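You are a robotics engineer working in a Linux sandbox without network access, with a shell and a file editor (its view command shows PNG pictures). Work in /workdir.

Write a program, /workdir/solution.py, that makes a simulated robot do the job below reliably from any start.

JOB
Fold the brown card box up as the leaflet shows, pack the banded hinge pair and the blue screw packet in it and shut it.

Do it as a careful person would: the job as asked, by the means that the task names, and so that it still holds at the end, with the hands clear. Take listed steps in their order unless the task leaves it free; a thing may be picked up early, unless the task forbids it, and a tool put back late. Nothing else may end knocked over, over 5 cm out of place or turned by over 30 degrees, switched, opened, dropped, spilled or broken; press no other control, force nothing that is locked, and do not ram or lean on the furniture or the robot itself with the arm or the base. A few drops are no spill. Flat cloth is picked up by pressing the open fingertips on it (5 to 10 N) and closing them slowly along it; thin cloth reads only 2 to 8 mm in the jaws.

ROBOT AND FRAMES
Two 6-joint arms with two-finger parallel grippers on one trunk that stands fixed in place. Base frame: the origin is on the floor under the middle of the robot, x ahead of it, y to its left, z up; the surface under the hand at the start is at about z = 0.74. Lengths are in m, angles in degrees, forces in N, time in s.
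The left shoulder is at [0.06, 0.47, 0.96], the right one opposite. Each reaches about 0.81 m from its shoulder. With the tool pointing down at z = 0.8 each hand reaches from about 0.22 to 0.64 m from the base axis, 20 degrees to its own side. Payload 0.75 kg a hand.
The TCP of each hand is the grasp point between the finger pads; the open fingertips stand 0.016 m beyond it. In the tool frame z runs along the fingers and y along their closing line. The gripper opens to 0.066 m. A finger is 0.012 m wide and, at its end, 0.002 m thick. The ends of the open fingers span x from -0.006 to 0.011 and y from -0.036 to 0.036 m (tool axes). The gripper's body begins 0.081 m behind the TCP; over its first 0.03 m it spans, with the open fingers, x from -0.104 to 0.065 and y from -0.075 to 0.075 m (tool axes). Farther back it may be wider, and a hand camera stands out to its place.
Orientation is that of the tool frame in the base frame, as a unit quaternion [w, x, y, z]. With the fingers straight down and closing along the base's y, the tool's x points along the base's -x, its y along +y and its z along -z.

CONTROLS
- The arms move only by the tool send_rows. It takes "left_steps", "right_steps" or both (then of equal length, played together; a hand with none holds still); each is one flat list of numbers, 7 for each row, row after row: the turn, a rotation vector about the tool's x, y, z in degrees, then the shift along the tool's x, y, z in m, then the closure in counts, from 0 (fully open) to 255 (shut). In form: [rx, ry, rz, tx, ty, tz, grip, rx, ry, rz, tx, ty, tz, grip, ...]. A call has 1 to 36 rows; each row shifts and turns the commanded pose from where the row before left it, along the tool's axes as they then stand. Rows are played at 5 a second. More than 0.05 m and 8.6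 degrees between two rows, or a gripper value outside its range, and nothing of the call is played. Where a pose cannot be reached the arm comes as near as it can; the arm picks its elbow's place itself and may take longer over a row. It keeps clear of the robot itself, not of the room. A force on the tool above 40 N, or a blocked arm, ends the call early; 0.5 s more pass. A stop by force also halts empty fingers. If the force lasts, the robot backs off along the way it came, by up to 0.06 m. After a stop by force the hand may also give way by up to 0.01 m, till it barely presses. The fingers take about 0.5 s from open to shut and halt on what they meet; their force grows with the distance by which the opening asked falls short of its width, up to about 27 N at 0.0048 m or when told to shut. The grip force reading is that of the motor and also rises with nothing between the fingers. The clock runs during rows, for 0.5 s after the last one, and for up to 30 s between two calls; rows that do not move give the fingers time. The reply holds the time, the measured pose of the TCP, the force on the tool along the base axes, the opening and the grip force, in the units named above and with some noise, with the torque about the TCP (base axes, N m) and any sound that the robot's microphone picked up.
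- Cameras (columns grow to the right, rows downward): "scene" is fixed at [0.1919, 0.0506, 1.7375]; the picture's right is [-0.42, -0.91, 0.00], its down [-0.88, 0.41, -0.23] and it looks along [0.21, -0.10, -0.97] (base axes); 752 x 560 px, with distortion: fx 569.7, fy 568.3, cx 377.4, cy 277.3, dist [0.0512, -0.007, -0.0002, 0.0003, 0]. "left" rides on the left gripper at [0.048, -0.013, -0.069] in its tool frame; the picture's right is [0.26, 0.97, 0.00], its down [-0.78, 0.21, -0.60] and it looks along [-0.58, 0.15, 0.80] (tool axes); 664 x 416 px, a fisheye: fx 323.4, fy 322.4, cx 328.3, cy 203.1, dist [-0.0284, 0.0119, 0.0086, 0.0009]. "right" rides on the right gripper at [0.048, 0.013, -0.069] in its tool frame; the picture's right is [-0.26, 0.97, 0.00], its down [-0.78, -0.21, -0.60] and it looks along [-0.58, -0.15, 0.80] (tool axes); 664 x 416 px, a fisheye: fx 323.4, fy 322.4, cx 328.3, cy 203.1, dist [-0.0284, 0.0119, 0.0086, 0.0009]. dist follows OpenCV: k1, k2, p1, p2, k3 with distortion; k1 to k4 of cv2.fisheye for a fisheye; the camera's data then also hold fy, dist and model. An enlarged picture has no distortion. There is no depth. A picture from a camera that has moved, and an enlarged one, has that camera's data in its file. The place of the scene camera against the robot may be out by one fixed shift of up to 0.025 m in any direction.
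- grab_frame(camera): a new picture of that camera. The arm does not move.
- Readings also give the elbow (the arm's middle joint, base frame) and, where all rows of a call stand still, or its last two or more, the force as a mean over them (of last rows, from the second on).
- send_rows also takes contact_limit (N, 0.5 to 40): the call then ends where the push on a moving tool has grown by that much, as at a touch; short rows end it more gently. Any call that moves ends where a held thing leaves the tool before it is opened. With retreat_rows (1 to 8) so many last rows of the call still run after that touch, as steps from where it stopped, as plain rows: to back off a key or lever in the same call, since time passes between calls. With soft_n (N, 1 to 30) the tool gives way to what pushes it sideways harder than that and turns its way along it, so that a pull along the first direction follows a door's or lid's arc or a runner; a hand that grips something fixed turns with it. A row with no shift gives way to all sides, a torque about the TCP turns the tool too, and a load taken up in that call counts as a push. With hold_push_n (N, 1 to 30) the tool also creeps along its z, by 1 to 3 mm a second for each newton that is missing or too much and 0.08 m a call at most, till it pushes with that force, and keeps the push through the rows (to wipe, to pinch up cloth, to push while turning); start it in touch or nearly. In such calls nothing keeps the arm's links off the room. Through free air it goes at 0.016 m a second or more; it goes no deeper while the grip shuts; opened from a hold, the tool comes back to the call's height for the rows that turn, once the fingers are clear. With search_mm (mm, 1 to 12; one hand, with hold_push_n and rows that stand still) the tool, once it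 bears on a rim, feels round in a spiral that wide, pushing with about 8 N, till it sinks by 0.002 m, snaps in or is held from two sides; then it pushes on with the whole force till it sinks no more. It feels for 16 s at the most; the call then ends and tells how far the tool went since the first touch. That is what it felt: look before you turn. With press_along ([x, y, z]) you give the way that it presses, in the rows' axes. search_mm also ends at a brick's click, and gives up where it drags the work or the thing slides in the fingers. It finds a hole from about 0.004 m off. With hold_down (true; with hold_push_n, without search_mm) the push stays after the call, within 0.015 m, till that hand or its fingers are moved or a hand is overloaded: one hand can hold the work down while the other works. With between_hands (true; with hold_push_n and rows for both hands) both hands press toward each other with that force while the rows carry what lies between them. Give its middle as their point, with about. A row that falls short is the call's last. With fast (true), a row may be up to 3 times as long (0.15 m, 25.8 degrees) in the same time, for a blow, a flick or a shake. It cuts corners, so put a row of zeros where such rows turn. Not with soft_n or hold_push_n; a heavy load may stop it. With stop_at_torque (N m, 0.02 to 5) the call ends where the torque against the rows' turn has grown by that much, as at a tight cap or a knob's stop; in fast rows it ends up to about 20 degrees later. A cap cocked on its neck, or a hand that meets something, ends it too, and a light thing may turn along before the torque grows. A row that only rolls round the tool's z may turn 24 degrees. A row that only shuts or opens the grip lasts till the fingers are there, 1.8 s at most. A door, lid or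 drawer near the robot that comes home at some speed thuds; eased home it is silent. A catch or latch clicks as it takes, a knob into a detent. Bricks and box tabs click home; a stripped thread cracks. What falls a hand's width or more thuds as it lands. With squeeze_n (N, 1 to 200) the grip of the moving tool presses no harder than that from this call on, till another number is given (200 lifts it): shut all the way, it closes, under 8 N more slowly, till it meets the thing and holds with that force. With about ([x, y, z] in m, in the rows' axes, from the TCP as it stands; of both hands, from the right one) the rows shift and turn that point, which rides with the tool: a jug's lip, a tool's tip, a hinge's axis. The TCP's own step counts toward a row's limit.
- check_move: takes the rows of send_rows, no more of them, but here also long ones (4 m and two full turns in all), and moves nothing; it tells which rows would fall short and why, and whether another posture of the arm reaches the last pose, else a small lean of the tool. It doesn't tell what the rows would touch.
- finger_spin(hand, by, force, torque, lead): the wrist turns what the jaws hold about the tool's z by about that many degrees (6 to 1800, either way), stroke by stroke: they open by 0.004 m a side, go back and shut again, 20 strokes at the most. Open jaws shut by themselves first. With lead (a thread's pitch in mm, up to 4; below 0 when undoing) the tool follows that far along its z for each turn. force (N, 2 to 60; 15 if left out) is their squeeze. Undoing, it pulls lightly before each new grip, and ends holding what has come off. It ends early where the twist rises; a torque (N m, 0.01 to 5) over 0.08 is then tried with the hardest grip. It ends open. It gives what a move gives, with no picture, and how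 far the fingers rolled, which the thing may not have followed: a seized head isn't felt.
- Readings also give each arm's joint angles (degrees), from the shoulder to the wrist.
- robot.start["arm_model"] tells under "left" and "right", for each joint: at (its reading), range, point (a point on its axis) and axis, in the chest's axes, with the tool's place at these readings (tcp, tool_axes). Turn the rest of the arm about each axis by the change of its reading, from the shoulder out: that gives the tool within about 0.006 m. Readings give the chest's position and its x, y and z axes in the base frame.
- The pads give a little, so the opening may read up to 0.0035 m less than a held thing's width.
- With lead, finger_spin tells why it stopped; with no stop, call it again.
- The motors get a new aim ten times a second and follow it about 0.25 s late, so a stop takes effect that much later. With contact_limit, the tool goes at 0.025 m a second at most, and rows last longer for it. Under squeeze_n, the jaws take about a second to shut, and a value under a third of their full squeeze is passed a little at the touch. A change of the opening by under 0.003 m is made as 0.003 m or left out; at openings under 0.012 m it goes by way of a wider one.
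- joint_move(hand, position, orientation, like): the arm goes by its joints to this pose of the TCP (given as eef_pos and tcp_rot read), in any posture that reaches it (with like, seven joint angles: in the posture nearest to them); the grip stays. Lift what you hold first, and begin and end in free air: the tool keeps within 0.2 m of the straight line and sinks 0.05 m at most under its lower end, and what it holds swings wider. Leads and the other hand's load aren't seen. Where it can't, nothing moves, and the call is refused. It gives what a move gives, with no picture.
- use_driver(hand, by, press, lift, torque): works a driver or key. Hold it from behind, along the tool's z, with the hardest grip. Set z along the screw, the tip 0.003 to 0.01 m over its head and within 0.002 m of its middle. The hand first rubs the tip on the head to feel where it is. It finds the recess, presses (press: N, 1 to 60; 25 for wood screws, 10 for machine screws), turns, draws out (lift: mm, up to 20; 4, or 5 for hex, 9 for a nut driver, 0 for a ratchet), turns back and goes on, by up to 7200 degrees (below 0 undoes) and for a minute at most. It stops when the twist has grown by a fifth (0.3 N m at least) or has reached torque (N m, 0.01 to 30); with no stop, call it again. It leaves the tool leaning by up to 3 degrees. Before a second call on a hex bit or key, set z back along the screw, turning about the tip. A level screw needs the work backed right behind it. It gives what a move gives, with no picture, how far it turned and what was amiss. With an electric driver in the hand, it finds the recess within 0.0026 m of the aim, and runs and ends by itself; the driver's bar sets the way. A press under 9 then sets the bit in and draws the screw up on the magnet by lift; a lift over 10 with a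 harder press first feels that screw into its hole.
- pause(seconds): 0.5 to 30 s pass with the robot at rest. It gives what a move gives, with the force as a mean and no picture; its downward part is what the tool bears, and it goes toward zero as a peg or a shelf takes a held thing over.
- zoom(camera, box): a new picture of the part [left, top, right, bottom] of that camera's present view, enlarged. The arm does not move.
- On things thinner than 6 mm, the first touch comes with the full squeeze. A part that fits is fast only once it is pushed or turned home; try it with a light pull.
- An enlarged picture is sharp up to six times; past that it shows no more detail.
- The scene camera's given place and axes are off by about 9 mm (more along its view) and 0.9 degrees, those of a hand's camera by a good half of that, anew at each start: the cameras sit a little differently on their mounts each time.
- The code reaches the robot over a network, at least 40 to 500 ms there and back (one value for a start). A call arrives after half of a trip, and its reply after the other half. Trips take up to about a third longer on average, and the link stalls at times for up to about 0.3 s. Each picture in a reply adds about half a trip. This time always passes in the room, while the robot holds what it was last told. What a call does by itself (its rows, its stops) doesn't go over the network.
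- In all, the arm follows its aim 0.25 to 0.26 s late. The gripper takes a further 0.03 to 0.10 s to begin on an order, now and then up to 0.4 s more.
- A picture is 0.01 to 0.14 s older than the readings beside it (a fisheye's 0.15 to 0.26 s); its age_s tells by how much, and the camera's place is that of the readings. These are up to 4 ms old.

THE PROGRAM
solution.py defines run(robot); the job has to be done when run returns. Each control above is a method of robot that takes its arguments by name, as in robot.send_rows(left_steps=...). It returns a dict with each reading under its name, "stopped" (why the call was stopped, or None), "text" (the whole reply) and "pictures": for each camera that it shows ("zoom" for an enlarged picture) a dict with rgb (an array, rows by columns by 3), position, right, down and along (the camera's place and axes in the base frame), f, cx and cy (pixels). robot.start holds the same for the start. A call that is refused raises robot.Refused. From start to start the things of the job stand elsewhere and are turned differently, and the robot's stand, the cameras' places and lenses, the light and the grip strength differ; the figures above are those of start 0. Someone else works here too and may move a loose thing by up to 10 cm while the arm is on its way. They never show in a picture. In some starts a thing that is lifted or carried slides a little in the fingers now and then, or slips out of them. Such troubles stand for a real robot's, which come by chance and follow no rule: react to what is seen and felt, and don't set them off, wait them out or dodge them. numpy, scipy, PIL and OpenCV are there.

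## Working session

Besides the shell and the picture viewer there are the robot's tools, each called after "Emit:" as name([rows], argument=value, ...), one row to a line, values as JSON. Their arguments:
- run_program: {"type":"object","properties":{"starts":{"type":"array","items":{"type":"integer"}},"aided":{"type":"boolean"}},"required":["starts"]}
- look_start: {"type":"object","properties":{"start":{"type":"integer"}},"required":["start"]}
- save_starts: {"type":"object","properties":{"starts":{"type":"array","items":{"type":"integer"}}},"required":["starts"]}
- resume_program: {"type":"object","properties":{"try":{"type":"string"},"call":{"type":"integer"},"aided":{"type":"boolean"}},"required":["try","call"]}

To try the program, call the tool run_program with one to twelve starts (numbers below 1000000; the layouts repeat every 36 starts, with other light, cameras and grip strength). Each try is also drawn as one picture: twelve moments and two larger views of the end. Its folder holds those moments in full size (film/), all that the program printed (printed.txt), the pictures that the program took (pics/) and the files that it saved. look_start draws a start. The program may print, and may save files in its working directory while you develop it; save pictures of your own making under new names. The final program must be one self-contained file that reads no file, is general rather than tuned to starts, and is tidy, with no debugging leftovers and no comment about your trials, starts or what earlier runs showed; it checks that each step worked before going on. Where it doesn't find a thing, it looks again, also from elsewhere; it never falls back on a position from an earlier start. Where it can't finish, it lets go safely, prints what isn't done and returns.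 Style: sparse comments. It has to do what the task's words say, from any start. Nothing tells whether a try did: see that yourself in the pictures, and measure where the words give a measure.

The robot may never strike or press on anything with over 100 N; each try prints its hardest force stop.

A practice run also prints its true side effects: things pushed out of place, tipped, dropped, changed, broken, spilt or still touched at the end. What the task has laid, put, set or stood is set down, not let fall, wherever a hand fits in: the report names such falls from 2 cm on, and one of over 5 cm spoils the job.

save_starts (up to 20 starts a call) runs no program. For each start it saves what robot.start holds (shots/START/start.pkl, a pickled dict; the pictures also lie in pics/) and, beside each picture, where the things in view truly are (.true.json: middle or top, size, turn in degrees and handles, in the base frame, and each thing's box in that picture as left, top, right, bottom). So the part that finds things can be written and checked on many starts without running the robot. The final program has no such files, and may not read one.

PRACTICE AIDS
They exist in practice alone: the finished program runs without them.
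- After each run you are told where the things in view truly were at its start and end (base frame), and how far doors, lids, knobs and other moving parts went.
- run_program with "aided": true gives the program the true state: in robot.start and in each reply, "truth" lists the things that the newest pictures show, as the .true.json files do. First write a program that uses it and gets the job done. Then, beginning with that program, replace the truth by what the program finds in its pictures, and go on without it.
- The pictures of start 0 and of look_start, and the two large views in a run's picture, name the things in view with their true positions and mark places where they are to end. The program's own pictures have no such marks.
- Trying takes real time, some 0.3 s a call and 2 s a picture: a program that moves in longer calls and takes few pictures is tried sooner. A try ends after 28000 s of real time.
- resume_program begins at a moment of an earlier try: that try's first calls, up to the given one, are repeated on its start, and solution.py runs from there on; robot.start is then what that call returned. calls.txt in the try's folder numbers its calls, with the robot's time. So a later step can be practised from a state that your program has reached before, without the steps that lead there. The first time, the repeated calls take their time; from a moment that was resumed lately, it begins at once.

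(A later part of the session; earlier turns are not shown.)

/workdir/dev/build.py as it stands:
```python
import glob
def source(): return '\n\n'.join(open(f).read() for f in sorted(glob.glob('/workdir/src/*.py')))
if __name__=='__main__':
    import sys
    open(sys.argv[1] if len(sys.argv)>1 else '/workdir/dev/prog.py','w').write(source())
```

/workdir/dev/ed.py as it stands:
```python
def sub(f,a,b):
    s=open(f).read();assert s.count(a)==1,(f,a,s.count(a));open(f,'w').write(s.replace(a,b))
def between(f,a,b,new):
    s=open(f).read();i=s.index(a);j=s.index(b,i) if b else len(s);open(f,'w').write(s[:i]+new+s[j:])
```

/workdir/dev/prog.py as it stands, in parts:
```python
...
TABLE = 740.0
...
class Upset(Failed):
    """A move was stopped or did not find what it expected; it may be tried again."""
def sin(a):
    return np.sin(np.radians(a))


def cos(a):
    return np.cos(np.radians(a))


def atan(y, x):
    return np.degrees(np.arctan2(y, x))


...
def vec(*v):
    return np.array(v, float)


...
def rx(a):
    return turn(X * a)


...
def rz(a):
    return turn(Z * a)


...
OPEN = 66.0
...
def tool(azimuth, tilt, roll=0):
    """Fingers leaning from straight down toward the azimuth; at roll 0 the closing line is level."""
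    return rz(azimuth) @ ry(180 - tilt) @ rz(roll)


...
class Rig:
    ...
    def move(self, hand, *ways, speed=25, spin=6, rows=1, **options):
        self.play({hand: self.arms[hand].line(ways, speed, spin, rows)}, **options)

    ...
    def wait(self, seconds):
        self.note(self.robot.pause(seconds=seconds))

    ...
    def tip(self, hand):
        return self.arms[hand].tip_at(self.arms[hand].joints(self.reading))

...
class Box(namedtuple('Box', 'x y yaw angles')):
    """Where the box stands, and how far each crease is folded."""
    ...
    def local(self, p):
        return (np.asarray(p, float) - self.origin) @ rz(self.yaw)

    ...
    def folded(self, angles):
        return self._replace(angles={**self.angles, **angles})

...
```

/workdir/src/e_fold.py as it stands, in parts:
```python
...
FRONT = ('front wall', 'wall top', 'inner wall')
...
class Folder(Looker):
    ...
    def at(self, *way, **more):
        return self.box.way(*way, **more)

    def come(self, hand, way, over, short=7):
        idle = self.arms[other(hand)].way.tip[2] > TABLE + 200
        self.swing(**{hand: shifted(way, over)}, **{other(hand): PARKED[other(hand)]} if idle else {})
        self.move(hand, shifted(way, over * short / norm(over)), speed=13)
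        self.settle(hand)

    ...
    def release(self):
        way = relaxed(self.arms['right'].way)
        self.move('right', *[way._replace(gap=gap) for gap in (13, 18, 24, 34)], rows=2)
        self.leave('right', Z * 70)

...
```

```bash
cd /workdir; python - <<'E'
import sys;sys.path.insert(0,'/workdir/dev')
from ed import *
f='src/e_fold.py'
between(f,'ROLL = ','# Where two','''BUCKLE = (84, 10, 24), (84, 22, 32), (75, 50, 34), (65, 74, 32), (54, 95, 25)
ROLL = (62, 22), (74, 30), (84, 42), (88, 55), (88, 67)
''')
between(f,'    def rolling(','    def lock_front','''    def on_inner_wall(self, wall, top, inner, out):
        t = wall + top + inner
        return (-71.6 - 50.1 * cos(wall) - 6.6 * cos(wall + top) - out * cos(t) - 2.5 * sin(t),
                1.5 + 50.1 * sin(wall) + 6.6 * sin(wall + top) + out * sin(t) - 2.5 * cos(t))

    def crease_top(self):
        """The upper fingertip presses on the inner wall close to the wall's narrow top, so that the first of its two creases bends."""
        def press(angles, gap=44, push=0):
            force = push * vec(0, sin(sum(angles)), cos(sum(angles)))
            return self.at(vec(-20, *self.on_inner_wall(*angles, 17)) - rx(46) @ Y * gap / 2, rx(46) @ tool(0, 0), gap, force)

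        wall, top, inner = map(self.box.angle, FRONT)
        self.come('right', press((wall - 12, top, inner), 30), vec(0, -15, 50), 0)
        self.move('right', *[press((a, top + 2, inner + 3), 30, 1) for a in np.linspace(wall, 78, 5)], speed=7)
        for angles, push in zip(BUCKLE, (1, 2, 4, 5, 6)):
            self.move('right', press(angles, 44, push), speed=3)
        self.wait(4)

    def rolling(self, top, inner):
        """The upper fingertip lies on the inner wall, and the lower one behind the front wall's foot."""
        y, z = self.on_inner_wall(88, top, inner, 33)
        lean = np.clip(atan(z - 14, y + 73.6), 12, 46)
        gap = (y + 73.6) / cos(lean)
        return self.at(vec(-20, y, z) - rx(lean) @ Y * gap / 2, rx(lean) @ tool(0, 0), gap, (0, 2, -4))

    def roll_front(self):
        """Stands the front wall up, rolls the inner wall over it and pinches the two together."""
        wall, top, inner = map(self.box.angle, FRONT)
        ways = [self.at(vec(-20, -71.6, 1.5) + rx(-a) @ vec(0, -40, -3) + rx(45) @ Y * OPEN / 2, rx(45) @ tool(0, 0), OPEN)
                for a in np.linspace(42, 86, 7)]
        if top + inner < 60:
            self.crease_top()
        else:
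            self.come('right', ways[0], vec(0, -35, 45), 0)
        self.move('right', ways[0], speed=4)
        self.move('right', *ways, speed=6)
        self.box = self.box.folded(dict(zip(FRONT, (55, 55, 45))))
        for stage in ROLL:
            self.move('right', self.rolling(*stage), speed=4, spin=3, squeeze_n=12)
        self.move('right', self.rolling(88, 74)._replace(gap=0), rows=6)
        if self.gap('right') < 4:
            raise Upset('the front wall is not in the pinch')

''')
E
python dev/build.py
```

```text
(no output)
```

Emit:
resume_program(try="040_start0", call=333, aided=true)

```text
start 0: the program ran to its end; ended at 1019 s after 63 calls; force stops 0; side effects: none; picture: runs/043_start0/film.png
truly, at the start (base frame, m): brown card box middle [0.42, 0.078, 0.741], turned 34.0 degrees; banded hinge pair middle [0.337, -0.206, 0.749], turned 88.0 degrees; brown card box inside top [0.419, 0.079, 0.743], turned 34.0 degrees; blue screw packet middle [0.57, -0.271, 0.751], turned -58.0 degrees; brown card box back wall middle [0.365, 0.158, 0.741], turned to -0.0 degrees (shut 90.0, open 0.0); brown card box left back ear middle [0.273, 0.095, 0.741], turned to 0.0 degrees (shut 90.0, open 0.0); brown card box left side middle [0.327, 0.015, 0.741], turned to 0.0 degrees (shut 90.0, open 0.0); steel rod middle [0.437, -0.368, 0.809], turned -90.0 degrees; brown card box lid middle [0.314, 0.234, 0.741], turned to -0.0 degrees (shut 90.0, open 0.0); brown card box left lid wing middle [0.229, 0.179, 0.741], turned to 0.0 degrees (shut 90.0, open 0.0); brown card box front wall middle [0.474, -0.002, 0.741], turned to -0.0 degrees (shut 90.0, open 0.0); brown card box right back ear middle [0.458, 0.22, 0.741],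 turned to 0.0 degrees (shut 90.0, open 0.0); brown card box left front ear middle [0.382, -0.065, 0.741], turned to -0.0 degrees (shut 90.0, open 0.0); brown card box right side middle [0.512, 0.141, 0.741], turned to -0.0 degrees (shut 90.0, open 0.0); brass finial middle [0.374, -0.368, 0.769], turned -90.0 degrees; brown card box wall top middle [0.49, -0.025, 0.741], turned to -0.0 degrees (shut 90.0, open 0.0)
truly, at the end (base frame, m): brown card box middle [0.341, 0.057, 0.741], turned -2.0 degrees; banded hinge pair middle [0.337, -0.206, 0.749], turned 88.0 degrees; brown card box inside top [0.341, 0.059, 0.743], turned -2.0 degrees; blue screw packet middle [0.57, -0.271, 0.751], turned -58.0 degrees; brown card box wall top middle [0.338, -0.044, 0.785], turned to 34.5 degrees (shut 90.0, open 0.0); brown card box inner wall middle [0.339, -0.021, 0.796], turned to 73.2 degrees (shut 90.0, open 0.0); brown card box lid flap middle [0.348, 0.333, 0.742], turned to 0.1 degrees (shut 90.0, open 0.0); brown card box front wall middle [0.338, -0.029, 0.762], turned to 53.0 degrees (shut 90.0, open 0.0); steel rod middle [0.437, -0.368, 0.809], turned -90.0 degrees; brown card box left front ear middle [0.278, -0.01, 0.77], turned to 88.2 degrees (shut 90.0, open 0.0); brown card box right front ear middle [0.397, -0.013, 0.768], turned to 89.3 degrees (shut 90.0, open 0.0); brass finial middle [0.374, -0.368, 0.769], turned -90.0 degrees; brown card box lid middle [0.346, 0.246, 0.742], turned to -0.2 degrees (shut 90.0, open 0.0); brown card box left lid wing middle [0.245, 0.251, 0.742], turned to 0.2 degrees (shut 90.0, open 0.0); brown card box right lid wing middle [0.447, 0.246, 0.742], turned to 0.2 degrees (shut 90.0, open 0.0); black coil spring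 middle [0.437, -0.428, 0.791], turned -90.0 degrees
truly, parts that move: brown card box back wall turns from 90 (shut) to 0 (open) degrees: -0 at the start, -1.5 to 0.2 on the way, 0.1 at the end; brown card box left back ear turns from 90 (shut) to 0 (open) degrees: 0 at the start, 0 to 90 on the way, 88.9 at the end; brown card box left side turns from 90 (shut) to 0 (open) degrees: 0 at the start, 0 to 88 on the way, 83.2 at the end; brown card box lid turns from 90 (shut) to 0 (open) degrees: -0 at the start, -0.4 to -0 on the way, -0.2 at the end; brown card box left lid wing turns from 90 (shut) to 0 (open) degrees: 0 at the start, 0 to 0.2 on the way, 0.2 at the end; brown card box front wall turns from 90 (shut) to 0 (open) degrees: -0 at the start, -0 to 92.8 on the way, 53 at the end; brown card box right back ear turns from 90 (shut) to 0 (open) degrees: 0 at the start, 0 to 90.2 on the way, 90.1 at the end; brown card box left front ear turns from 90 (shut) to 0 (open) degrees: -0 at the start, -0 to 105.8 on the way, 88.2 at the end
```

```bash
cd /workdir; cut -c1-170 runs/043_start0/log.txt
```

```text
334 hold/sw |l e[-1,-3,0] F[1,0,2] w18/0 |r e[1,2,0] F[3,2,0] w66/0 nbe90 ns80 fw46 fbe90 nfe89 fs85 wt2 iw16 ffe93 @356,147,-1.4
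335 hold/mo |l e[0,0,1] F[-2,1,2] w1/0 @356,147,-1.4
336 hold/mo |l e[0,1,-1] F[1,-1,20] w1/0 @356,147,-1.4
337 crease_top/sw |r e[0,-1,-4] F[-1,-3,1] w30/0 @356,147,-1.4
338 crease_top/mo |r e[-1,2,1] F[-2,-3,2] w30/0 @356,147,-1.4
339 crease_top/mo |r e[4,-1,0] F[-2,-5,2] w30/0 fw80 @356,147,-1.4
340 crease_top/mo |r e[2,-1,0] F[0,-3,3] w44/0 fw88 @356,147,-1.4
341 crease_top/mo |r e[1,-2,0] F[-2,-7,5] w44/0 fw91 nfe92 wt8 iw21 ffe96 @356,147,-1.4
342 crease_top/mo |r e[1,1,5] F[0,-3,8] w45/1 iw24 @356,147,-1.4
343 crease_top/mo |r e[4,-1,1] F[-1,-1,6] w45/1 nfe97 wt4 iw16 ffe106 @356,147,-1.4
344 crease_top/mo |r e[4,2,6] F[0,0,14] w46/5 fw88 nfe90 ffe94 @356,147,-1.4
346 roll_front/mo |r e[5,-5,-4] F[0,-4,-3] w65/0 fw93 nfe106 wt8 iw20 ffe127 @356,150,-1.6
347 roll_front/mo |r e[5,-3,-1] F[-3,-8,2] w66/0 nfe103 wt15 iw33 ffe121 @356,150,-1.6
348 roll_front/mo |r e[1,2,4] F[3,2,6] w56/2 nfe94 wt18 iw60 ffe99 @356,150,-1.6
349 roll_front/mo |r e[1,1,4] F[-2,-2,5] w54/1 iw82 ffe94 @356,150,-1.6
350 roll_front/mo |r e[1,4,10] F[-2,-4,11] w42/4 fw91 nfe92 wt15 iw97 @356,150,-1.6
352 roll_front/mo |r e[2,6,12] F[-2,-3,10] w35/10 nfe90 iw108 @356,151,-1.6 !row 1 (right hand): SLIP
353 roll_front/mo |r e[2,8,13] F[-1,-2,9] w32/10 ns83 wt18 iw112 ffe91 @356,151,-1.6
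354 roll_front/mo |r e[1,7,12] F[1,2,9] w28/10 iw119 @356,151,-1.6
355 bring_near/mo |l e[-4,3,-2] F[1,0,-3] w1/0 wt23 @356,151,-1.6
356 bring_near/mo |r e[1,5,9] F[1,2,8] w23/10 ns86 iw124 @356,151,-1.6
357 tow/to |l e[2,1,2] F[-3,2,3] w1/0 |r e[1,4,7] F[1,5,5] w17/10 wt39 @344,69,-1.4
358 tow/to |l e[-1,0,0] F[4,-2,0] w1/0 |r e[0,5,6] F[2,4,3] w16/10 fs87 @342,65,-1.1
359 bring_near/mo |l e[-3,1,-1] F[0,-1,13] w1/0 wt41 @342,63,-1.4
360 rock/mo |r e[0,-2,-1] F[-4,-6,13] w15/10 wt47 @342,62,-1.3
361 rock/mo |r e[0,-2,-1] F[-2,-4,11] w12/10 wt53 iw122 @342,62,-1.3
362 rock/mo |r e[0,-2,0] F[-3,-4,10] w10/10 wt57 @342,62,-1.3
363 rock/mo |r e[0,-2,0] F[-2,-2,9] w9/10 wt59 @342,62,-1.3
364 rock/mo |r e[0,0,0] F[-1,1,6] w9/10 iw119 @342,62,-1.3
365 rock/mo |r e[0,2,0] F[1,4,6] w10/12 @342,62,-1.3
366 rock/mo |r e[-1,3,0] F[0,3,5] w12/12 @342,61,-1.3
367 rock/mo |r e[-1,3,1] F[-1,1,7] w15/12 @341,61,-1.3
368 rock/mo |r e[-1,0,1] F[5,12,3] w14/10 @341,61,-1.3
369 rock/mo |r e[-1,0,0] F[3,9,3] w12/10 @341,61,-1.5
370 rock/mo |r e[-1,-1,0] F[3,8,5] w10/10 @341,61,-1.5
371 rock/mo |r e[-1,-1,-1] F[3,9,1] w9/10 @341,61,-1.5
372 rock/mo |r e[-1,-2,-1] F[1,4,-1] w9/10 @341,60,-1.4
373 rock/mo |r e[-1,-3,-2] F[2,6,6] w9/10 @341,60,-1.4
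374 rock/mo |r e[-2,-1,-2] F[-1,-1,5] w9/11 @341,60,-1.4
375 rock/mo |r e[-1,0,-2] F[0,2,4] w11/11 @341,60,-1.6
376 rock/mo |r e[-2,1,-2] F[0,1,7] w14/12 @341,60,-1.6
377 rock/mo |r e[-1,-2,-2] F[4,12,3] w12/10 @341,60,-1.6
378 rock/mo |r e[-2,-2,-3] F[3,6,1] w11/10 @341,60,-1.6
379 rock/mo |r e[-1,-2,-3] F[4,10,2] w9/11 @341,60,-1.6
380 rock/mo |r e[-2,-3,-4] F[2,6,0] w9/10 @341,60,-1.6
381 rock/mo |r e[-2,-4,-4] F[1,4,0] w9/10 @341,59,-1.6
382 rock/mo |r e[-2,-3,-4] F[-2,-1,4] w9/12 @341,58,-1.4
383 rock/mo |r e[-2,-1,-4] F[-2,0,4] w11/13 @341,58,-1.4
384 rock/mo |r e[-2,-1,-3] F[-2,-2,4] w14/13 @341,58,-1.4
385 rock/mo |r e[-2,-4,-3] F[2,4,0] w13/11 @341,58,-1.4
386 rock/mo |r e[-2,-4,-4] F[4,8,1] w11/10 @341,58,-1.4
387 rock/mo |r e[-2,-4,-5] F[2,3,0] w10/10 @341,58,-1.4
388 rock/mo |r e[-2,-5,-5] F[2,8,3] w9/10 @341,58,-1.4
389 rock/mo |r e[-2,-6,-6] F[2,6,1] w9/11 @341,58,-1.4
390 release/mo |r e[-2,-6,-5] F[-1,0,-1] w34/2 wt51 iw111 @341,58,-1.4
391 release/mo |r e[0,-5,-7] F[0,-1,-3] w34/0 ns83 fw53 wt34 iw73 @341,57,-1.6
392 <lambda>/mo |l e[1,0,-1] F[0,-1,-2] w1/0 @341,57,-1.6
393 look/st |l e[-4,-2,0] F[3,-1,0] w66/0 |r e[2,-2,-4] F[3,3,0] w66/0 @341,57,-2.0
LOOK 396 t1018 [-0.1 -1.5  0.1] fw53+2 wt34+20 iw73-28  agree 0.77
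```

```bash
cd /workdir; python - <<'E'
import sys;sys.path.insert(0,'/workdir/dev')
from ed import *
f='src/e_fold.py'
between(f,'BUCKLE = ','# Where two','''ROLL = ((91, 17, 33, 17), (91, 33, 35, 18), (89, 48, 36, 19), (87, 62, 37, 19), (86, 78, 38, 19), (87, 90, 42, 22), (88, 90, 54, 28),
        (88, 90, 66, 34))
''')
between(f,'    def on_inner_wall(','    def lock_front','''    def rolling(self, wall, top, inner, out, push=0):
        """The upper fingertip lies on the inner wall, and the lower one stays just clear of the front wall."""
        t = wall + top + inner
        y = -71.6 - 50.1 * cos(wall) - 6.6 * cos(wall + top) - out * cos(t) - 2.5 * sin(t)
        z = 1.5 + 50.1 * sin(wall) + 6.6 * sin(wall + top) + out * sin(t) - 2.5 * cos(t)
        lean = np.clip((270 - t) * 0.55, 12, 46)
        gap = max((y + 73.1 + np.interp(t, (220, 250), (9, 3))) / cos(lean), 30 * (t < 200))
        return self.at(vec(-20, y, z) - rx(lean) @ Y * gap / 2, rx(lean) @ tool(0, 0), gap, (0, push * max(sin(t), 0), -push * sin(t / 2 - 30)))

    def roll_front(self):
        """Stands the front wall up, rolls the inner wall over it and pinches the two together."""
        wall, top, inner = map(self.box.angle, FRONT)
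        self.come('right', self.rolling(wall - 12, top, inner, 17), vec(0, -15, 50), 0)
        self.move('right', *[self.rolling(a, top + 2, inner + 3, 17) for a in np.linspace(wall, 88, 6)], speed=7)
        self.box = self.box.folded(dict(zip(FRONT, (55, 55, 45))))
        for stage in ROLL:
            self.move('right', self.rolling(*stage, 5), speed=3, spin=3, squeeze_n=12)
        self.move('right', self.rolling(88, 90, 74, 36, 4)._replace(gap=0), rows=6)
        if self.gap('right') < 4:
            raise Upset('the front wall is not in the pinch')

''')
E
python dev/build.py; python - <<'E'
import sys;sys.path.insert(0,'/workdir/dev')
from aid2 import *
class F(Folder):
    def __init__(s): s.box=Box(0,0,0,{})
f=F()
for st in [(34,2,15,17),(60,4,18,17),(88,4,18,17)]+[r for r in ROLL]+[(88,90,74,36)]:
    w=f.rolling(*st,5);c=w.R[:,1]*np.sign(w.R[1,1]);t=w.tip-Z*TABLE
    print(st,'up',(t+c*w.gap/2)[1:],'low',(t-c*w.gap/2)[1:],'gap %.0f lean %.0f'%(w.gap,atan(w.R[1,2],-w.R[2,2])),w.force)
E
```

```text
(34, 2, 15, 17) up [-131.1   45. ] low [-152.    23.5] gap 30 lean 46 [0.  3.9 0.4]
(60, 4, 18, 17) up [-104.4   67.3] low [-125.2   45.7] gap 30 lean 46 [ 0.  5. -1.]
(88, 4, 18, 17) up [-69.7  75. ] low [-90.5  53.4] gap 30 lean 46 [ 0.   4.7 -2.1]
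(91, 17, 33, 17) up [-57.   70.5] low [-82.1  44.6] gap 36 lean 46 [ 0.   3.1 -3.2]
(91, 33, 35, 18) up [-51.1  65.8] low [-82.1  33.8] gap 45 lean 46 [ 0.   1.8 -3.8]
(89, 48, 36, 19) up [-49.1  60.9] low [-82.1  26.7] gap 48 lean 46 [ 0.   0.6 -4.2]
(87, 62, 37, 19) up [-49.4  55.4] low [-82.1  21.6] gap 47 lean 46 [ 0.   0.  -4.5]
(86, 78, 38, 19) up [-50.2  48.5] low [-82.1  24.1] gap 40 lean 37 [ 0.   0.  -4.7]
(87, 90, 42, 22) up [-49.  40.] low [-82.1  22.3] gap 38 lean 28 [ 0.   0.  -4.9]
(88, 90, 54, 28) up [-47.5  31.3] low [-79.7  19. ] gap 34 lean 21 [ 0.  0. -5.]
(88, 90, 66, 34) up [-49.6  22.3] low [-77.3  15.3] gap 29 lean 14 [ 0.  0. -5.]
(88, 90, 74, 36) up [-53.3  18.3] low [-76.1  13.5] gap 23 lean 12 [ 0.  0. -5.]
```

Emit:
resume_program(try="040_start0", call=333, aided=true)

```text
start 0: the program ran to its end; ended at 998 s after 60 calls; force stops 0; side effects: none; picture: runs/044_start0/film.png
truly, at the start (base frame, m): brown card box middle [0.42, 0.078, 0.741], turned 34.0 degrees; banded hinge pair middle [0.337, -0.206, 0.749], turned 88.0 degrees; brown card box inside top [0.419, 0.079, 0.743], turned 34.0 degrees; blue screw packet middle [0.57, -0.271, 0.751], turned -58.0 degrees; brown card box back wall middle [0.365, 0.158, 0.741], turned to -0.0 degrees (shut 90.0, open 0.0); brown card box left back ear middle [0.273, 0.095, 0.741], turned to 0.0 degrees (shut 90.0, open 0.0); brown card box left side middle [0.327, 0.015, 0.741], turned to 0.0 degrees (shut 90.0, open 0.0); steel rod middle [0.437, -0.368, 0.809], turned -90.0 degrees; brown card box lid middle [0.314, 0.234, 0.741], turned to -0.0 degrees (shut 90.0, open 0.0); brown card box left lid wing middle [0.229, 0.179, 0.741], turned to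 0.0 degrees (shut 90.0, open 0.0); brown card box front wall middle [0.474, -0.002, 0.741], turned to -0.0 degrees (shut 90.0, open 0.0); brown card box right back ear middle [0.458, 0.22, 0.741], turned to 0.0 degrees (shut 90.0, open 0.0); brown card box left front ear middle [0.382, -0.065, 0.741], turned to -0.0 degrees (shut 90.0, open 0.0); brown card box right side middle [0.512, 0.141, 0.741], turned to -0.0 degrees (shut 90.0, open 0.0); brass finial middle [0.374, -0.368, 0.769], turned -90.0 degrees; brown card box wall top middle [0.49, -0.025, 0.741], turned to -0.0 degrees (shut 90.0, open 0.0)
truly, at the end (base frame, m): brown card box middle [0.354, 0.164, 0.742], turned -3.0 degrees; banded hinge pair middle [0.337, -0.206, 0.749], turned 88.0 degrees; brown card box inside top [0.354, 0.165, 0.744], turned -3.0 degrees; blue screw packet middle [0.57, -0.271, 0.751], turned -58.0 degrees; brown card box inner wall middle [0.347, 0.032, 0.782], turned to 16.0 degrees (shut 90.0, open 0.0); brown card box wall top middle [0.347, 0.041, 0.756], turned to 42.3 degrees (shut 90.0, open 0.0); brown card box lid flap middle [0.369, 0.438, 0.741], turned to 0.0 degrees (shut 90.0, open 0.0); brown card box front wall middle [0.349, 0.068, 0.747], turned to 13.3 degrees (shut 90.0, open 0.0); brown card box left front ear middle [0.289, 0.095, 0.77], turned to 83.3 degrees (shut 90.0, open 0.0); brown card box right front ear middle [0.408, 0.089, 0.768], turned to 84.0 degrees (shut 90.0, open 0.0); brown card box lid middle [0.364, 0.352, 0.742], turned to -0.5 degrees (shut 90.0, open 0.0); brown card box left lid wing middle [0.263, 0.36, 0.742], turned to 0.2 degrees (shut 90.0, open 0.0); brown card box right lid wing middle [0.465, 0.349, 0.742],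 turned to 0.2 degrees (shut 90.0, open 0.0); brown card box left side middle [0.264, 0.168, 0.767], turned to 83.2 degrees (shut 90.0, open 0.0); brown card box right side middle [0.441, 0.159, 0.767], turned to 87.7 degrees (shut 90.0, open 0.0); steel rod middle [0.437, -0.368, 0.809], turned -90.0 degrees
truly, parts that move: brown card box back wall turns from 90 (shut) to 0 (open) degrees: -0 at the start, -0.9 to 0.2 on the way, -0.7 at the end; brown card box left back ear turns from 90 (shut) to 0 (open) degrees: 0 at the start, 0 to 90 on the way, 89.6 at the end; brown card box left side turns from 90 (shut) to 0 (open) degrees: 0 at the start, 0 to 83.2 on the way, 83.2 at the end; brown card box lid turns from 90 (shut) to 0 (open) degrees: -0 at the start, -0.5 to -0 on the way, -0.5 at the end; brown card box left lid wing turns from 90 (shut) to 0 (open) degrees: 0 at the start, 0 to 0.3 on the way, 0.2 at the end; brown card box front wall turns from 90 (shut) to 0 (open) degrees: -0 at the start, -0 to 95 on the way, 13.3 at the end; brown card box right back ear turns from 90 (shut) to 0 (open) degrees: 0 at the start, 0 to 90.2 on the way, 90.1 at the end; brown card box left front ear turns from 90 (shut) to 0 (open) degrees: -0 at the start, -0 to 119.8 on the way, 83.3 at the end
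```

```bash
cd /workdir; cut -c1-170 runs/044_start0/log.txt | head -44
```

```text
334 hold/sw |l e[-2,-2,-1] F[1,0,2] w8/0 |r e[1,1,-1] F[3,2,0] w66/0 nbe90 ns80 fw46 fbe90 nfe89 fs85 wt2 iw16 ffe93 @356,147,-1.4
335 hold/mo |l e[2,-1,2] F[-2,1,2] w1/0 @356,147,-1.4
336 hold/mo |l e[-2,1,-1] F[2,-1,20] w1/0 @356,147,-1.4
337 roll_front/sw |r e[0,-1,-4] F[-3,-4,2] w30/0 @356,147,-1.4
338 roll_front/mo |r e[0,3,1] F[-2,-2,3] w30/0 @356,147,-1.4
339 roll_front/mo |r e[3,-2,0] F[-2,-3,2] w30/0 fw88 @356,147,-1.4
340 roll_front/mo |r e[2,-1,-1] F[-4,-9,5] w36/0 fw93 nfe106 wt14 iw29 ffe126 @356,147,-1.4
341 roll_front/mo |r e[2,-2,1] F[-2,-8,8] w44/0 nfe118 wt22 iw32 ffe141 @356,147,-1.4
342 roll_front/mo |r e[2,-1,3] F[-1,-5,7] w48/1 ns78 fw95 fs82 wt32 @356,147,-1.4
343 roll_front/mo |r e[1,0,5] F[-1,-2,11] w49/4 nfe112 wt41 ffe127 @356,147,-1.4
344 roll_front/mo |r e[2,2,11] F[-3,-8,18] w41/3 nfe115 wt44 ffe131 @356,147,-1.4
345 roll_front/mo |r e[2,2,19] F[-5,-12,21] w37/0 wt47 @356,147,-1.4
346 roll_front/mo |r e[4,4,27] F[-5,-13,21] w33/0 nfe117 fs80 wt50 ffe124 @357,150,-1.1
347 roll_front/mo |r e[5,8,35] F[-7,-18,25] w28/0 ns80 wt52 iw29 @358,152,-1.1
348 roll_front/mo |r e[5,12,39] F[-3,-8,30] w22/11 ffe121 @358,152,-1.1
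349 bring_near/mo |l e[-3,2,-2] F[2,-1,-3] w1/0 @358,153,-1.1
350 bring_near/mo |r e[5,12,39] F[-1,-4,34] w22/10 @358,153,-1.1
351 tow/to |l e[3,0,1] F[-1,2,4] w1/0 |r e[-1,-3,-5] F[3,4,-2] w0/21 ns83 fw32 nfe83 fs88 wt43 iw15 ffe84 @355,163,-2.7
352 tow/to |l e[1,1,0] F[2,-2,-3] w1/0 |r e[1,-2,-3] F[-2,-3,1] w0/21 @354,163,-3.1
353 bring_near/mo |l e[-1,2,-1] F[0,0,12] w1/0 fw1 @354,163,-3.1
354 rock/mo |r e[-2,-4,-4] F[-3,-4,1] w0/22 @354,163,-3.1
355 rock/mo |r e[-1,-3,-1] F[-3,-6,4] w0/21 wt45 @354,163,-3.1
356 rock/mo |r e[0,-3,0] F[-3,-8,5] w0/21 wt47 iw17 @354,163,-3.1
357 rock/mo |r e[0,-2,2] F[-3,-10,9] w0/21 @354,163,-3.1
358 rock/mo |r e[0,-1,4] F[-6,-10,9] w0/21 @354,163,-3.1
359 rock/mo |r e[0,-2,3] F[3,3,5] w0/21 @354,163,-3.1
360 rock/mo |r e[0,-2,2] F[3,4,4] w0/21 @354,163,-3.1
361 rock/mo |r e[0,-4,-1] F[3,4,2] w0/21 @354,163,-3.1
362 rock/mo |r e[0,-3,-3] F[3,4,1] w0/21 @354,163,-3.1
363 rock/mo |r e[0,-1,2] F[-4,-10,6] w0/22 @354,163,-3.1
364 rock/mo |r e[0,0,3] F[-5,-10,7] w0/21 @354,163,-3.1
365 rock/mo |r e[0,-1,5] F[-5,-12,8] w0/21 @354,163,-3.1
366 rock/mo |r e[0,-1,4] F[3,4,5] w0/21 @354,163,-3.1
367 rock/mo |r e[1,-1,3] F[1,1,4] w0/21 @354,163,-3.1
368 rock/mo |r e[0,-2,1] F[1,0,0] w0/21 @354,163,-3.1
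369 rock/mo |r e[0,-3,-1] F[3,4,2] w0/21 @354,163,-3.1
370 rock/mo |r e[-1,-3,-2] F[2,5,-2] w0/21 @354,163,-3.1
371 rock/mo |r e[0,-3,1] F[-4,-9,6] w0/21 @354,163,-3.1
372 rock/mo |r e[0,-2,3] F[-4,-9,7] w0/21 @354,163,-3.1
373 rock/mo |r e[0,-1,5] F[-6,-12,10] w0/21 @354,163,-3.1
374 rock/mo |r e[0,-3,3] F[3,3,5] w0/21 @354,164,-3.1
375 rock/mo |r e[0,-2,3] F[3,1,4] w0/22 @354,164,-3.1
376 rock/mo |r e[0,-4,1] F[4,4,3] w0/22 @354,164,-3.1
377 rock/mo |r e[0,-3,-1] F[3,4,2] w0/22 @354,164,-3.1
```

```bash
cd /workdir; python - <<'E'
import sys;sys.path.insert(0,'/workdir/dev')
from ed import *
f='src/e_fold.py'
between(f,'ROLL = ','# Where two','''ROLL = (6, 24, 34), (14, 42, 33), (18, 60, 30), (20, 80, 25), (22, 98, 20), (30, 106, 16)
''')
between(f,'    def rolling(','    def bring_near','''    def rolling(self, wall, top, inner, out, push=0):
        """The upper fingertip lies on the inner wall, and the lower one stays just clear of the front wall."""
        t = wall + top + inner
        y = -71.6 - 50.1 * cos(wall) - 6.6 * cos(wall + top) - out * cos(t) - 2.5 * sin(t)
        z = 1.5 + 50.1 * sin(wall) + 6.6 * sin(wall + top) + out * sin(t) - 2.5 * cos(t)
        lean = np.clip((270 - t) * 0.75, 12, 46)
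        gap = max((y + 73.1 + np.interp(t, (190, 224), (7, 2))) / cos(lean), 30 * (t < 180))
        return self.at(vec(-20, y, z) - rx(lean) @ Y * gap / 2, rx(lean) @ tool(0, 0), gap, (0, 0, push * min(cos(t), 0)))

    def roll_front(self):
        """Stands the front wall up, rolls the inner wall over it and pinches the two together."""
        wall, top, inner = map(self.box.angle, FRONT)
        self.come('right', self.rolling(wall - 10, top, inner, 30), vec(0, -15, 50), 0)
        self.move('right', *[self.rolling(a, top + 1, inner + 2, 32) for a in np.linspace(wall, 85, 6)], speed=7)
        self.box = self.box.folded(dict(zip(FRONT, (55, 35, 70))))
        for stage in ROLL:
            self.move('right', self.rolling(87, *stage, 6), speed=3, spin=3, squeeze_n=200)
        for lean in (30, 24, 18, 12):
            self.rock(lean)
        if self.gap('right') < 4:
            raise Upset('the front wall is not in the pinch')

    def rock(self, lean):
        """Leans the pinch about where its outer finger touches the front wall."""
        (tip, R), half = self.tip('right'), (self.gap('right') + 1.4) / 2
        R = rz(-self.box.yaw) @ R
        depth = max(51 - (tip[2] - TABLE), 0) * (lean < 0)
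        arm = Y * half - Z * depth
        pivot = self.box.local(tip) - rx(atan(R[1, 2], -R[2, 2])) @ arm
        self.move('right', self.at(pivot + rx(lean) @ arm, rx(lean) @ tool(0, 0), 0, -4 * Z), spin=2)

    def lock_front(self):
        """Rocking the pinch inward pushes the tabs into their slots; rocking it outward lifts them off the floor."""
        for lean in (6, 0, -5, -10, -15, -20, -25) + (-12, -3, -9, -15, -21, -27) * 2:
            self.rock(lean)
            if 'click' in self.heard:
                self.box = self.box.folded(dict(zip(FRONT, (90, 82, 98))))
                break
        self.release()

''')
E
python dev/build.py
```

```text
(no output)
```

Emit:
resume_program(try="040_start0", call=333, aided=true)

```text
start 0: the program ran to its end; ended at 969 s after 35 calls; force stops 0; side effects: none; picture: runs/045_start0/film.png
truly, at the start (base frame, m): brown card box middle [0.42, 0.078, 0.741], turned 34.0 degrees; banded hinge pair middle [0.337, -0.206, 0.749], turned 88.0 degrees; brown card box inside top [0.419, 0.079, 0.743], turned 34.0 degrees; blue screw packet middle [0.57, -0.271, 0.751], turned -58.0 degrees; brown card box back wall middle [0.365, 0.158, 0.741], turned to -0.0 degrees (shut 90.0, open 0.0); brown card box left back ear middle [0.273, 0.095, 0.741], turned to 0.0 degrees (shut 90.0, open 0.0); brown card box left side middle [0.327, 0.015, 0.741], turned to 0.0 degrees (shut 90.0, open 0.0); steel rod middle [0.437, -0.368, 0.809], turned -90.0 degrees; brown card box lid middle [0.314, 0.234, 0.741], turned to -0.0 degrees (shut 90.0, open 0.0); brown card box left lid wing middle [0.229, 0.179, 0.741], turned to 0.0 degrees (shut 90.0, open 0.0); brown card box front wall middle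 [0.474, -0.002, 0.741], turned to -0.0 degrees (shut 90.0, open 0.0); brown card box right back ear middle [0.458, 0.22, 0.741], turned to 0.0 degrees (shut 90.0, open 0.0); brown card box left front ear middle [0.382, -0.065, 0.741], turned to -0.0 degrees (shut 90.0, open 0.0); brown card box right side middle [0.512, 0.141, 0.741], turned to -0.0 degrees (shut 90.0, open 0.0); brass finial middle [0.374, -0.368, 0.769], turned -90.0 degrees; brown card box wall top middle [0.49, -0.025, 0.741], turned to -0.0 degrees (shut 90.0, open 0.0)
truly, at the end (base frame, m): brown card box middle [0.342, 0.051, 0.742], turned 0.0 degrees; banded hinge pair middle [0.337, -0.206, 0.749], turned 88.0 degrees; brown card box inside top [0.342, 0.052, 0.743], turned 0.0 degrees; blue screw packet middle [0.57, -0.271, 0.751], turned -58.0 degrees; brown card box wall top middle [0.343, -0.052, 0.785], turned to 33.2 degrees (shut 90.0, open 0.0); brown card box inner wall middle [0.343, -0.029, 0.796], turned to 74.9 degrees (shut 90.0, open 0.0); brown card box lid flap middle [0.342, 0.326, 0.742], turned to 0.1 degrees (shut 90.0, open 0.0); brown card box front wall middle [0.343, -0.036, 0.761], turned to 52.4 degrees (shut 90.0, open 0.0); brown card box left front ear middle [0.282, -0.019, 0.77], turned to 87.7 degrees (shut 90.0, open 0.0); steel rod middle [0.437, -0.368, 0.809], turned -90.0 degrees; brown card box right front ear middle [0.401, -0.018, 0.768], turned to 89.6 degrees (shut 90.0, open 0.0); brass finial middle [0.374, -0.368, 0.769], turned -90.0 degrees; brown card box lid middle [0.342, 0.239, 0.741], turned to 0.0 degrees (shut 90.0, open 0.0); brown card box left lid wing middle [0.241, 0.242, 0.742], turned to 0.2 degrees (shut 90.0, open 0.0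); brown card box right lid wing middle [0.443, 0.242, 0.742], turned to 0.2 degrees (shut 90.0, open 0.0); brown card box left side middle [0.253, 0.05, 0.767], turned to 83.3 degrees (shut 90.0, open 0.0)
truly, parts that move: brown card box back wall turns from 90 (shut) to 0 (open) degrees: -0 at the start, -1.1 to 0.1 on the way, 0 at the end; brown card box left back ear turns from 90 (shut) to 0 (open) degrees: 0 at the start, 0 to 90 on the way, 80.8 at the end; brown card box left side turns from 90 (shut) to 0 (open) degrees: 0 at the start, 0 to 87.8 on the way, 83.3 at the end; brown card box lid turns from 90 (shut) to 0 (open) degrees: -0 at the start, -0.1 to 0.1 on the way, 0 at the end; brown card box left lid wing turns from 90 (shut) to 0 (open) degrees: 0 at the start, 0 to 0.2 on the way, 0.2 at the end; brown card box front wall turns from 90 (shut) to 0 (open) degrees: -0 at the start, -0 to 91.6 on the way, 52.4 at the end; brown card box right back ear turns from 90 (shut) to 0 (open) degrees: 0 at the start, 0 to 90.7 on the way, 83.7 at the end; brown card box left front ear turns from 90 (shut) to 0 (open) degrees: -0 at the start, -0 to 98 on the way, 87.7 at the end
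```

```bash
cd /workdir; cut -c1-170 runs/045_start0/log.txt | head -50
```

```text
334 hold/sw |l e[-2,-2,-1] F[1,0,2] w8/0 |r e[1,1,-1] F[3,2,0] w66/0 nbe90 ns80 fw46 fbe90 nfe89 fs85 wt2 iw16 ffe93 @356,147,-1.4
335 hold/mo |l e[2,-1,2] F[-2,1,2] w1/0 @356,147,-1.4
336 hold/mo |l e[-1,1,-1] F[2,-1,21] w1/0 @356,147,-1.4
337 roll_front/sw |r e[0,-1,-3] F[-2,-3,2] w30/0 @356,147,-1.4
338 roll_front/mo |r e[0,3,1] F[-3,-3,2] w30/0 @356,147,-1.4
339 roll_front/mo |r e[3,-2,0] F[-2,-5,2] w30/0 fw84 @356,147,-1.4
340 roll_front/mo |r e[1,-5,-6] F[-3,-5,2] w30/0 fw90 @356,147,-1.4
341 roll_front/mo |r e[1,-3,-3] F[0,-2,6] w46/1 nfe97 wt14 iw33 ffe106 @356,147,-1.4
342 roll_front/mo |r e[1,-1,2] F[1,0,7] w50/2 wt25 iw39 @356,147,-1.4
343 roll_front/mo |r e[0,-1,1] F[-1,1,8] w49/3 fw87 nfe90 wt39 iw55 ffe94 @356,147,-1.4
344 roll_front/mo |r e[0,2,4] F[3,4,7] w37/4 iw67 @356,147,-1.4
345 roll_front/mo |r e[-1,0,3] F[0,5,4] w22/10 ns83 wt30 iw93 @356,147,-1.4
346 rock/mo |r e[0,-1,1] F[-1,-2,5] w16/25 fw89 iw107 ffe90 @356,147,-1.4
347 rock/mo |r e[0,-1,1] F[-1,-1,4] w14/20 iw113 @356,147,-1.4
348 rock/mo |r e[0,0,1] F[-2,-5,6] w13/16 ns86 iw116 @356,147,-1.4
349 rock/mo |r e[0,-1,0] F[-3,-2,3] w11/26 wt34 iw123 @356,147,-1.4
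350 bring_near/mo |l e[-4,3,-4] F[0,0,-2] w1/0 @356,147,-1.4
351 bring_near/mo |r e[0,-1,0] F[0,-1,7] w10/27 @356,147,-1.4
352 tow/to |l e[2,2,0] F[-1,2,2] w1/0 |r e[1,1,0] F[4,6,2] w10/27 fs87 iw125 @345,65,-1.3
353 tow/to |l e[1,2,-1] F[2,-1,-2] w1/0 |r e[1,-1,0] F[3,6,1] w10/27 wt37 @344,62,-1.4
354 bring_near/mo |l e[-1,3,0] F[0,1,16] w1/0 @344,60,-1.4
355 rock/mo |r e[0,0,0] F[0,1,6] w9/27 wt43 @344,60,-1.3
356 rock/mo |r e[0,-1,0] F[-1,0,5] w9/27 wt50 @344,60,-1.3
357 rock/mo |r e[0,0,0] F[-2,-3,7] w9/27 ns88 wt55 iw122 @344,60,-1.3
358 rock/mo |r e[0,0,0] F[-2,-1,4] w9/27 wt58 @344,60,-1.3
359 rock/mo |r e[0,1,1] F[-3,-3,4] w10/27 @344,60,-1.3
360 rock/mo |r e[0,1,1] F[-2,-5,6] w10/27 @344,60,-1.3
ATTEMPT the right hand cannot reach its work
361 back_out/mo |l e[0,4,0] F[-2,2,6] w11/0 @342,60,-0.2
362 back_out/mo |l e[1,2,-1] F[3,-2,-3] w13/0 nbe81 fbe84 @342,60,0.0
363 back_out/mo |l e[1,1,1] F[-1,-1,-2] w13/0 @342,60,0.0
364 back_out/mo |r e[-2,-3,-6] F[2,7,2] w23/2 wt48 iw111 @341,54,-0.4
365 look/st |l e[1,1,-3] F[2,0,-2] w66/0 |r e[2,1,-1] F[3,2,-1] w66/0 ns83 fw52 nfe88 wt33 iw75 @342,51,0.6
LOOK 368 t969 [ 0.9 -1.5 -0.8] fw52+2  agree 0.78
```

```bash
cd /workdir; for r in 040_start0 040_start11 040_start12 039_start24 038_start8 039_start0; do echo == $r; grep -n "press_over\|^LOOK.* [fn]s[0-9]" runs/$r/log.txt | grep "[fn]s[0-9]" | sed 's/|l e\[[^]]*\] //; s/@.*//; s/\[[^]]*\] //; s/agree.*//' | tr '\n' ';' | cut -c1-900; echo; done; sed -n '/## fold_ears/,/## fold_front/p' runs/040_start0/log.txt | grep " [fn]s[0-9]" | cut -c1-140
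```

```text
== 040_start0
68:LOOK 93 t224 fs17-3  ;79:LOOK 106 t257 fs33+1  ;90:LOOK 119 t287 fs52+2  ;101:LOOK 132 t316 fs64+1  ;106:137 press_over/mo Fw23/6 fbe-9 fs141 ffe-9 ;107:139 press_over/mo Fw64/0 fbe-13 fs88 ffe-13 ;109:LOOK 143 t374 fs88+0 ffe-13+13 fbe-13+13  ;142:LOOK 182 t452 ns20+1  ;153:LOOK 196 t487 ns35+1  ;164:LOOK 209 t518 ns69+1  ;169:214 press_over/mo Fw21/6 nbe-13 ns143 nfe-13 ;170:216 press_over/mo Fw66/0 nbe-2 ns83 nfe-2 ;172:LOOK 220 t577 ns83+1  ;

== 040_start11
83:LOOK 110 t281 fs20-0  ;94:LOOK 123 t320 fs37+1  ;105:LOOK 136 t352 fs72+0  ;110:142 press_over/mo Fw21/7 fbe-15 fs144 ffe-15 ;111:144 press_over/mo Fw66/0 fbe-8 fs84 ffe-8 ;113:LOOK 148 t413 fs84+0  ;133:LOOK 172 t462 ns23+1  ;144:LOOK 186 t498 ns39+1  ;155:LOOK 199 t530 ns73-0  ;160:204 press_over/mo Fw22/8 nbe-23 ns147 nfe-23 ;161:206 press_over/mo Fw66/0 nbe-19 ns89 nfe-19 ;163:LOOK 210 t589 ns89+0 nfe-19+19 nbe-19+19  ;

== 040_start12
59:LOOK 82 t211 fs16+1  ;70:LOOK 95 t244 fs33+1  ;81:LOOK 108 t272 fs48+0  ;92:LOOK 121 t302 fs65+1  ;97:126 press_over/mo Fw22/8 fbe-10 ffe-10 fs142 ;98:128 press_over/mo Fw66/0 fbe-14 ffe-14 fs88 ;100:LOOK 132 t360 fs88+0 ffe-14+14 fbe-14+14  ;122:LOOK 158 t410 ns21+1  ;133:LOOK 171 t443 ns39+1  ;144:LOOK 184 t474 ns71+0  ;149:189 press_over/mo Fw22/6 nbe-11 ns142 nfe-11 ;150:191 press_over/mo Fw66/0 ns86 ;152:LOOK 195 t532 ns86-0  ;

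== 039_start24
77:LOOK 103 t254 fs11+1  ;88:LOOK 117 t292 fs19+2  ;99:LOOK 130 t324 fs36+0  ;110:LOOK 143 t355 fs69+1  ;115:148 press_over/mo Fw23/6 fbe-11 fs142 ffe-11 ;116:150 press_over/mo Fw64/0 fbe-17 fs89 ffe-17 ;118:LOOK 154 t412 fs89+0 ffe-17+17 fbe-17+17  ;151:LOOK 193 t489 ns18+3  ;162:LOOK 206 t522 ns33+1  ;173:LOOK 219 t550 ns53+0  ;184:LOOK 232 t578 ns66-0  ;189:238 press_over/mo Fw22/7 nbe-15 ns143 nfe-15 ;190:240 press_over/mo Fw66/0 ns86 ;192:LOOK 244 t638 ns86-1 nfe-13+13 nbe-13+13  ;

== 038_start8
56:LOOK 82 t224 fs9-5  ;77:LOOK 107 t273 fs20-6  ;88:LOOK 120 t311 fs33+1  ;99:LOOK 133 t340 fs45+4  ;110:LOOK 146 t370 fs58+3  ;115:151 press_over/mo Fw22/7 fbe-8 fs141 ffe-8 ;116:153 press_over/mo Fw64/0 fbe-10 fs86 ffe-10 ;118:LOOK 157 t428 fs86-2  ;139:LOOK 182 t479 ns21+0  ;150:LOOK 196 t509 ns31-0  ;161:LOOK 209 t539 ns48+1  ;172:LOOK 222 t570 ns64+1  ;177:228 press_over/mo Fw20/0 nbe-10 ns139 nfe-10 ;178:230 press_over/mo Fw66/0 nbe0 ns81 nfe-0 ;180:LOOK 234 t630 ns81+2 BAD ;

== 039_start0
73:LOOK 97 t239 fs17-4  ;84:LOOK 110 t272 fs33+3  ;95:LOOK 123 t303 fs66+1  ;100:128 press_over/mo Fw22/6 fbe-14 fs143 ffe-14 ;101:130 press_over/mo Fw64/0 fbe-17 fs89 ffe-17 ;103:LOOK 134 t361 fs89+0 ffe-17+17 fbe-17+17  ;136:LOOK 173 t439 ns18+1  ;147:LOOK 186 t472 ns36+1  ;158:LOOK 199 t504 ns70+0  ;163:204 press_over/mo Fw22/8 nbe-17 ns143 nfe-17 ;164:206 press_over/mo Fw66/0 nbe-9 ns84 nfe-9 ;166:LOOK 210 t563 ns84+1  ;331:LOOK 413 t1119 fw62+33 wt2+50 iw32+24 fs72+17 ns68+17 BAD ;

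238 fold_ear/mo |l e[-1,-1,-2] F[-3,2,1] w5/0 fs85 ffe155 @408,176,1.3
240 fold_ear/mo |l e[-1,-1,-1] F[-4,4,1] w5/0 fs81 ffe98 @407,176,1.3
248 fold_ear/mo |l e[1,-1,-2] F[4,-3,-2] w5/0 fbe90 fs85 @407,175,1.4
261 fold_ear/mo |l e[0,-1,-1] F[0,-2,-2] w5/0 ns86 nfe4 @405,173,1.1
264 fold_ear/mo |l e[0,-1,-1] F[1,-3,-2] w5/0 ns83 nfe96 @405,172,1.3
272 fold_ear/mo |l e[0,0,3] F[-2,2,1] w4/0 nbe94 ns80 @406,173,0.0
```

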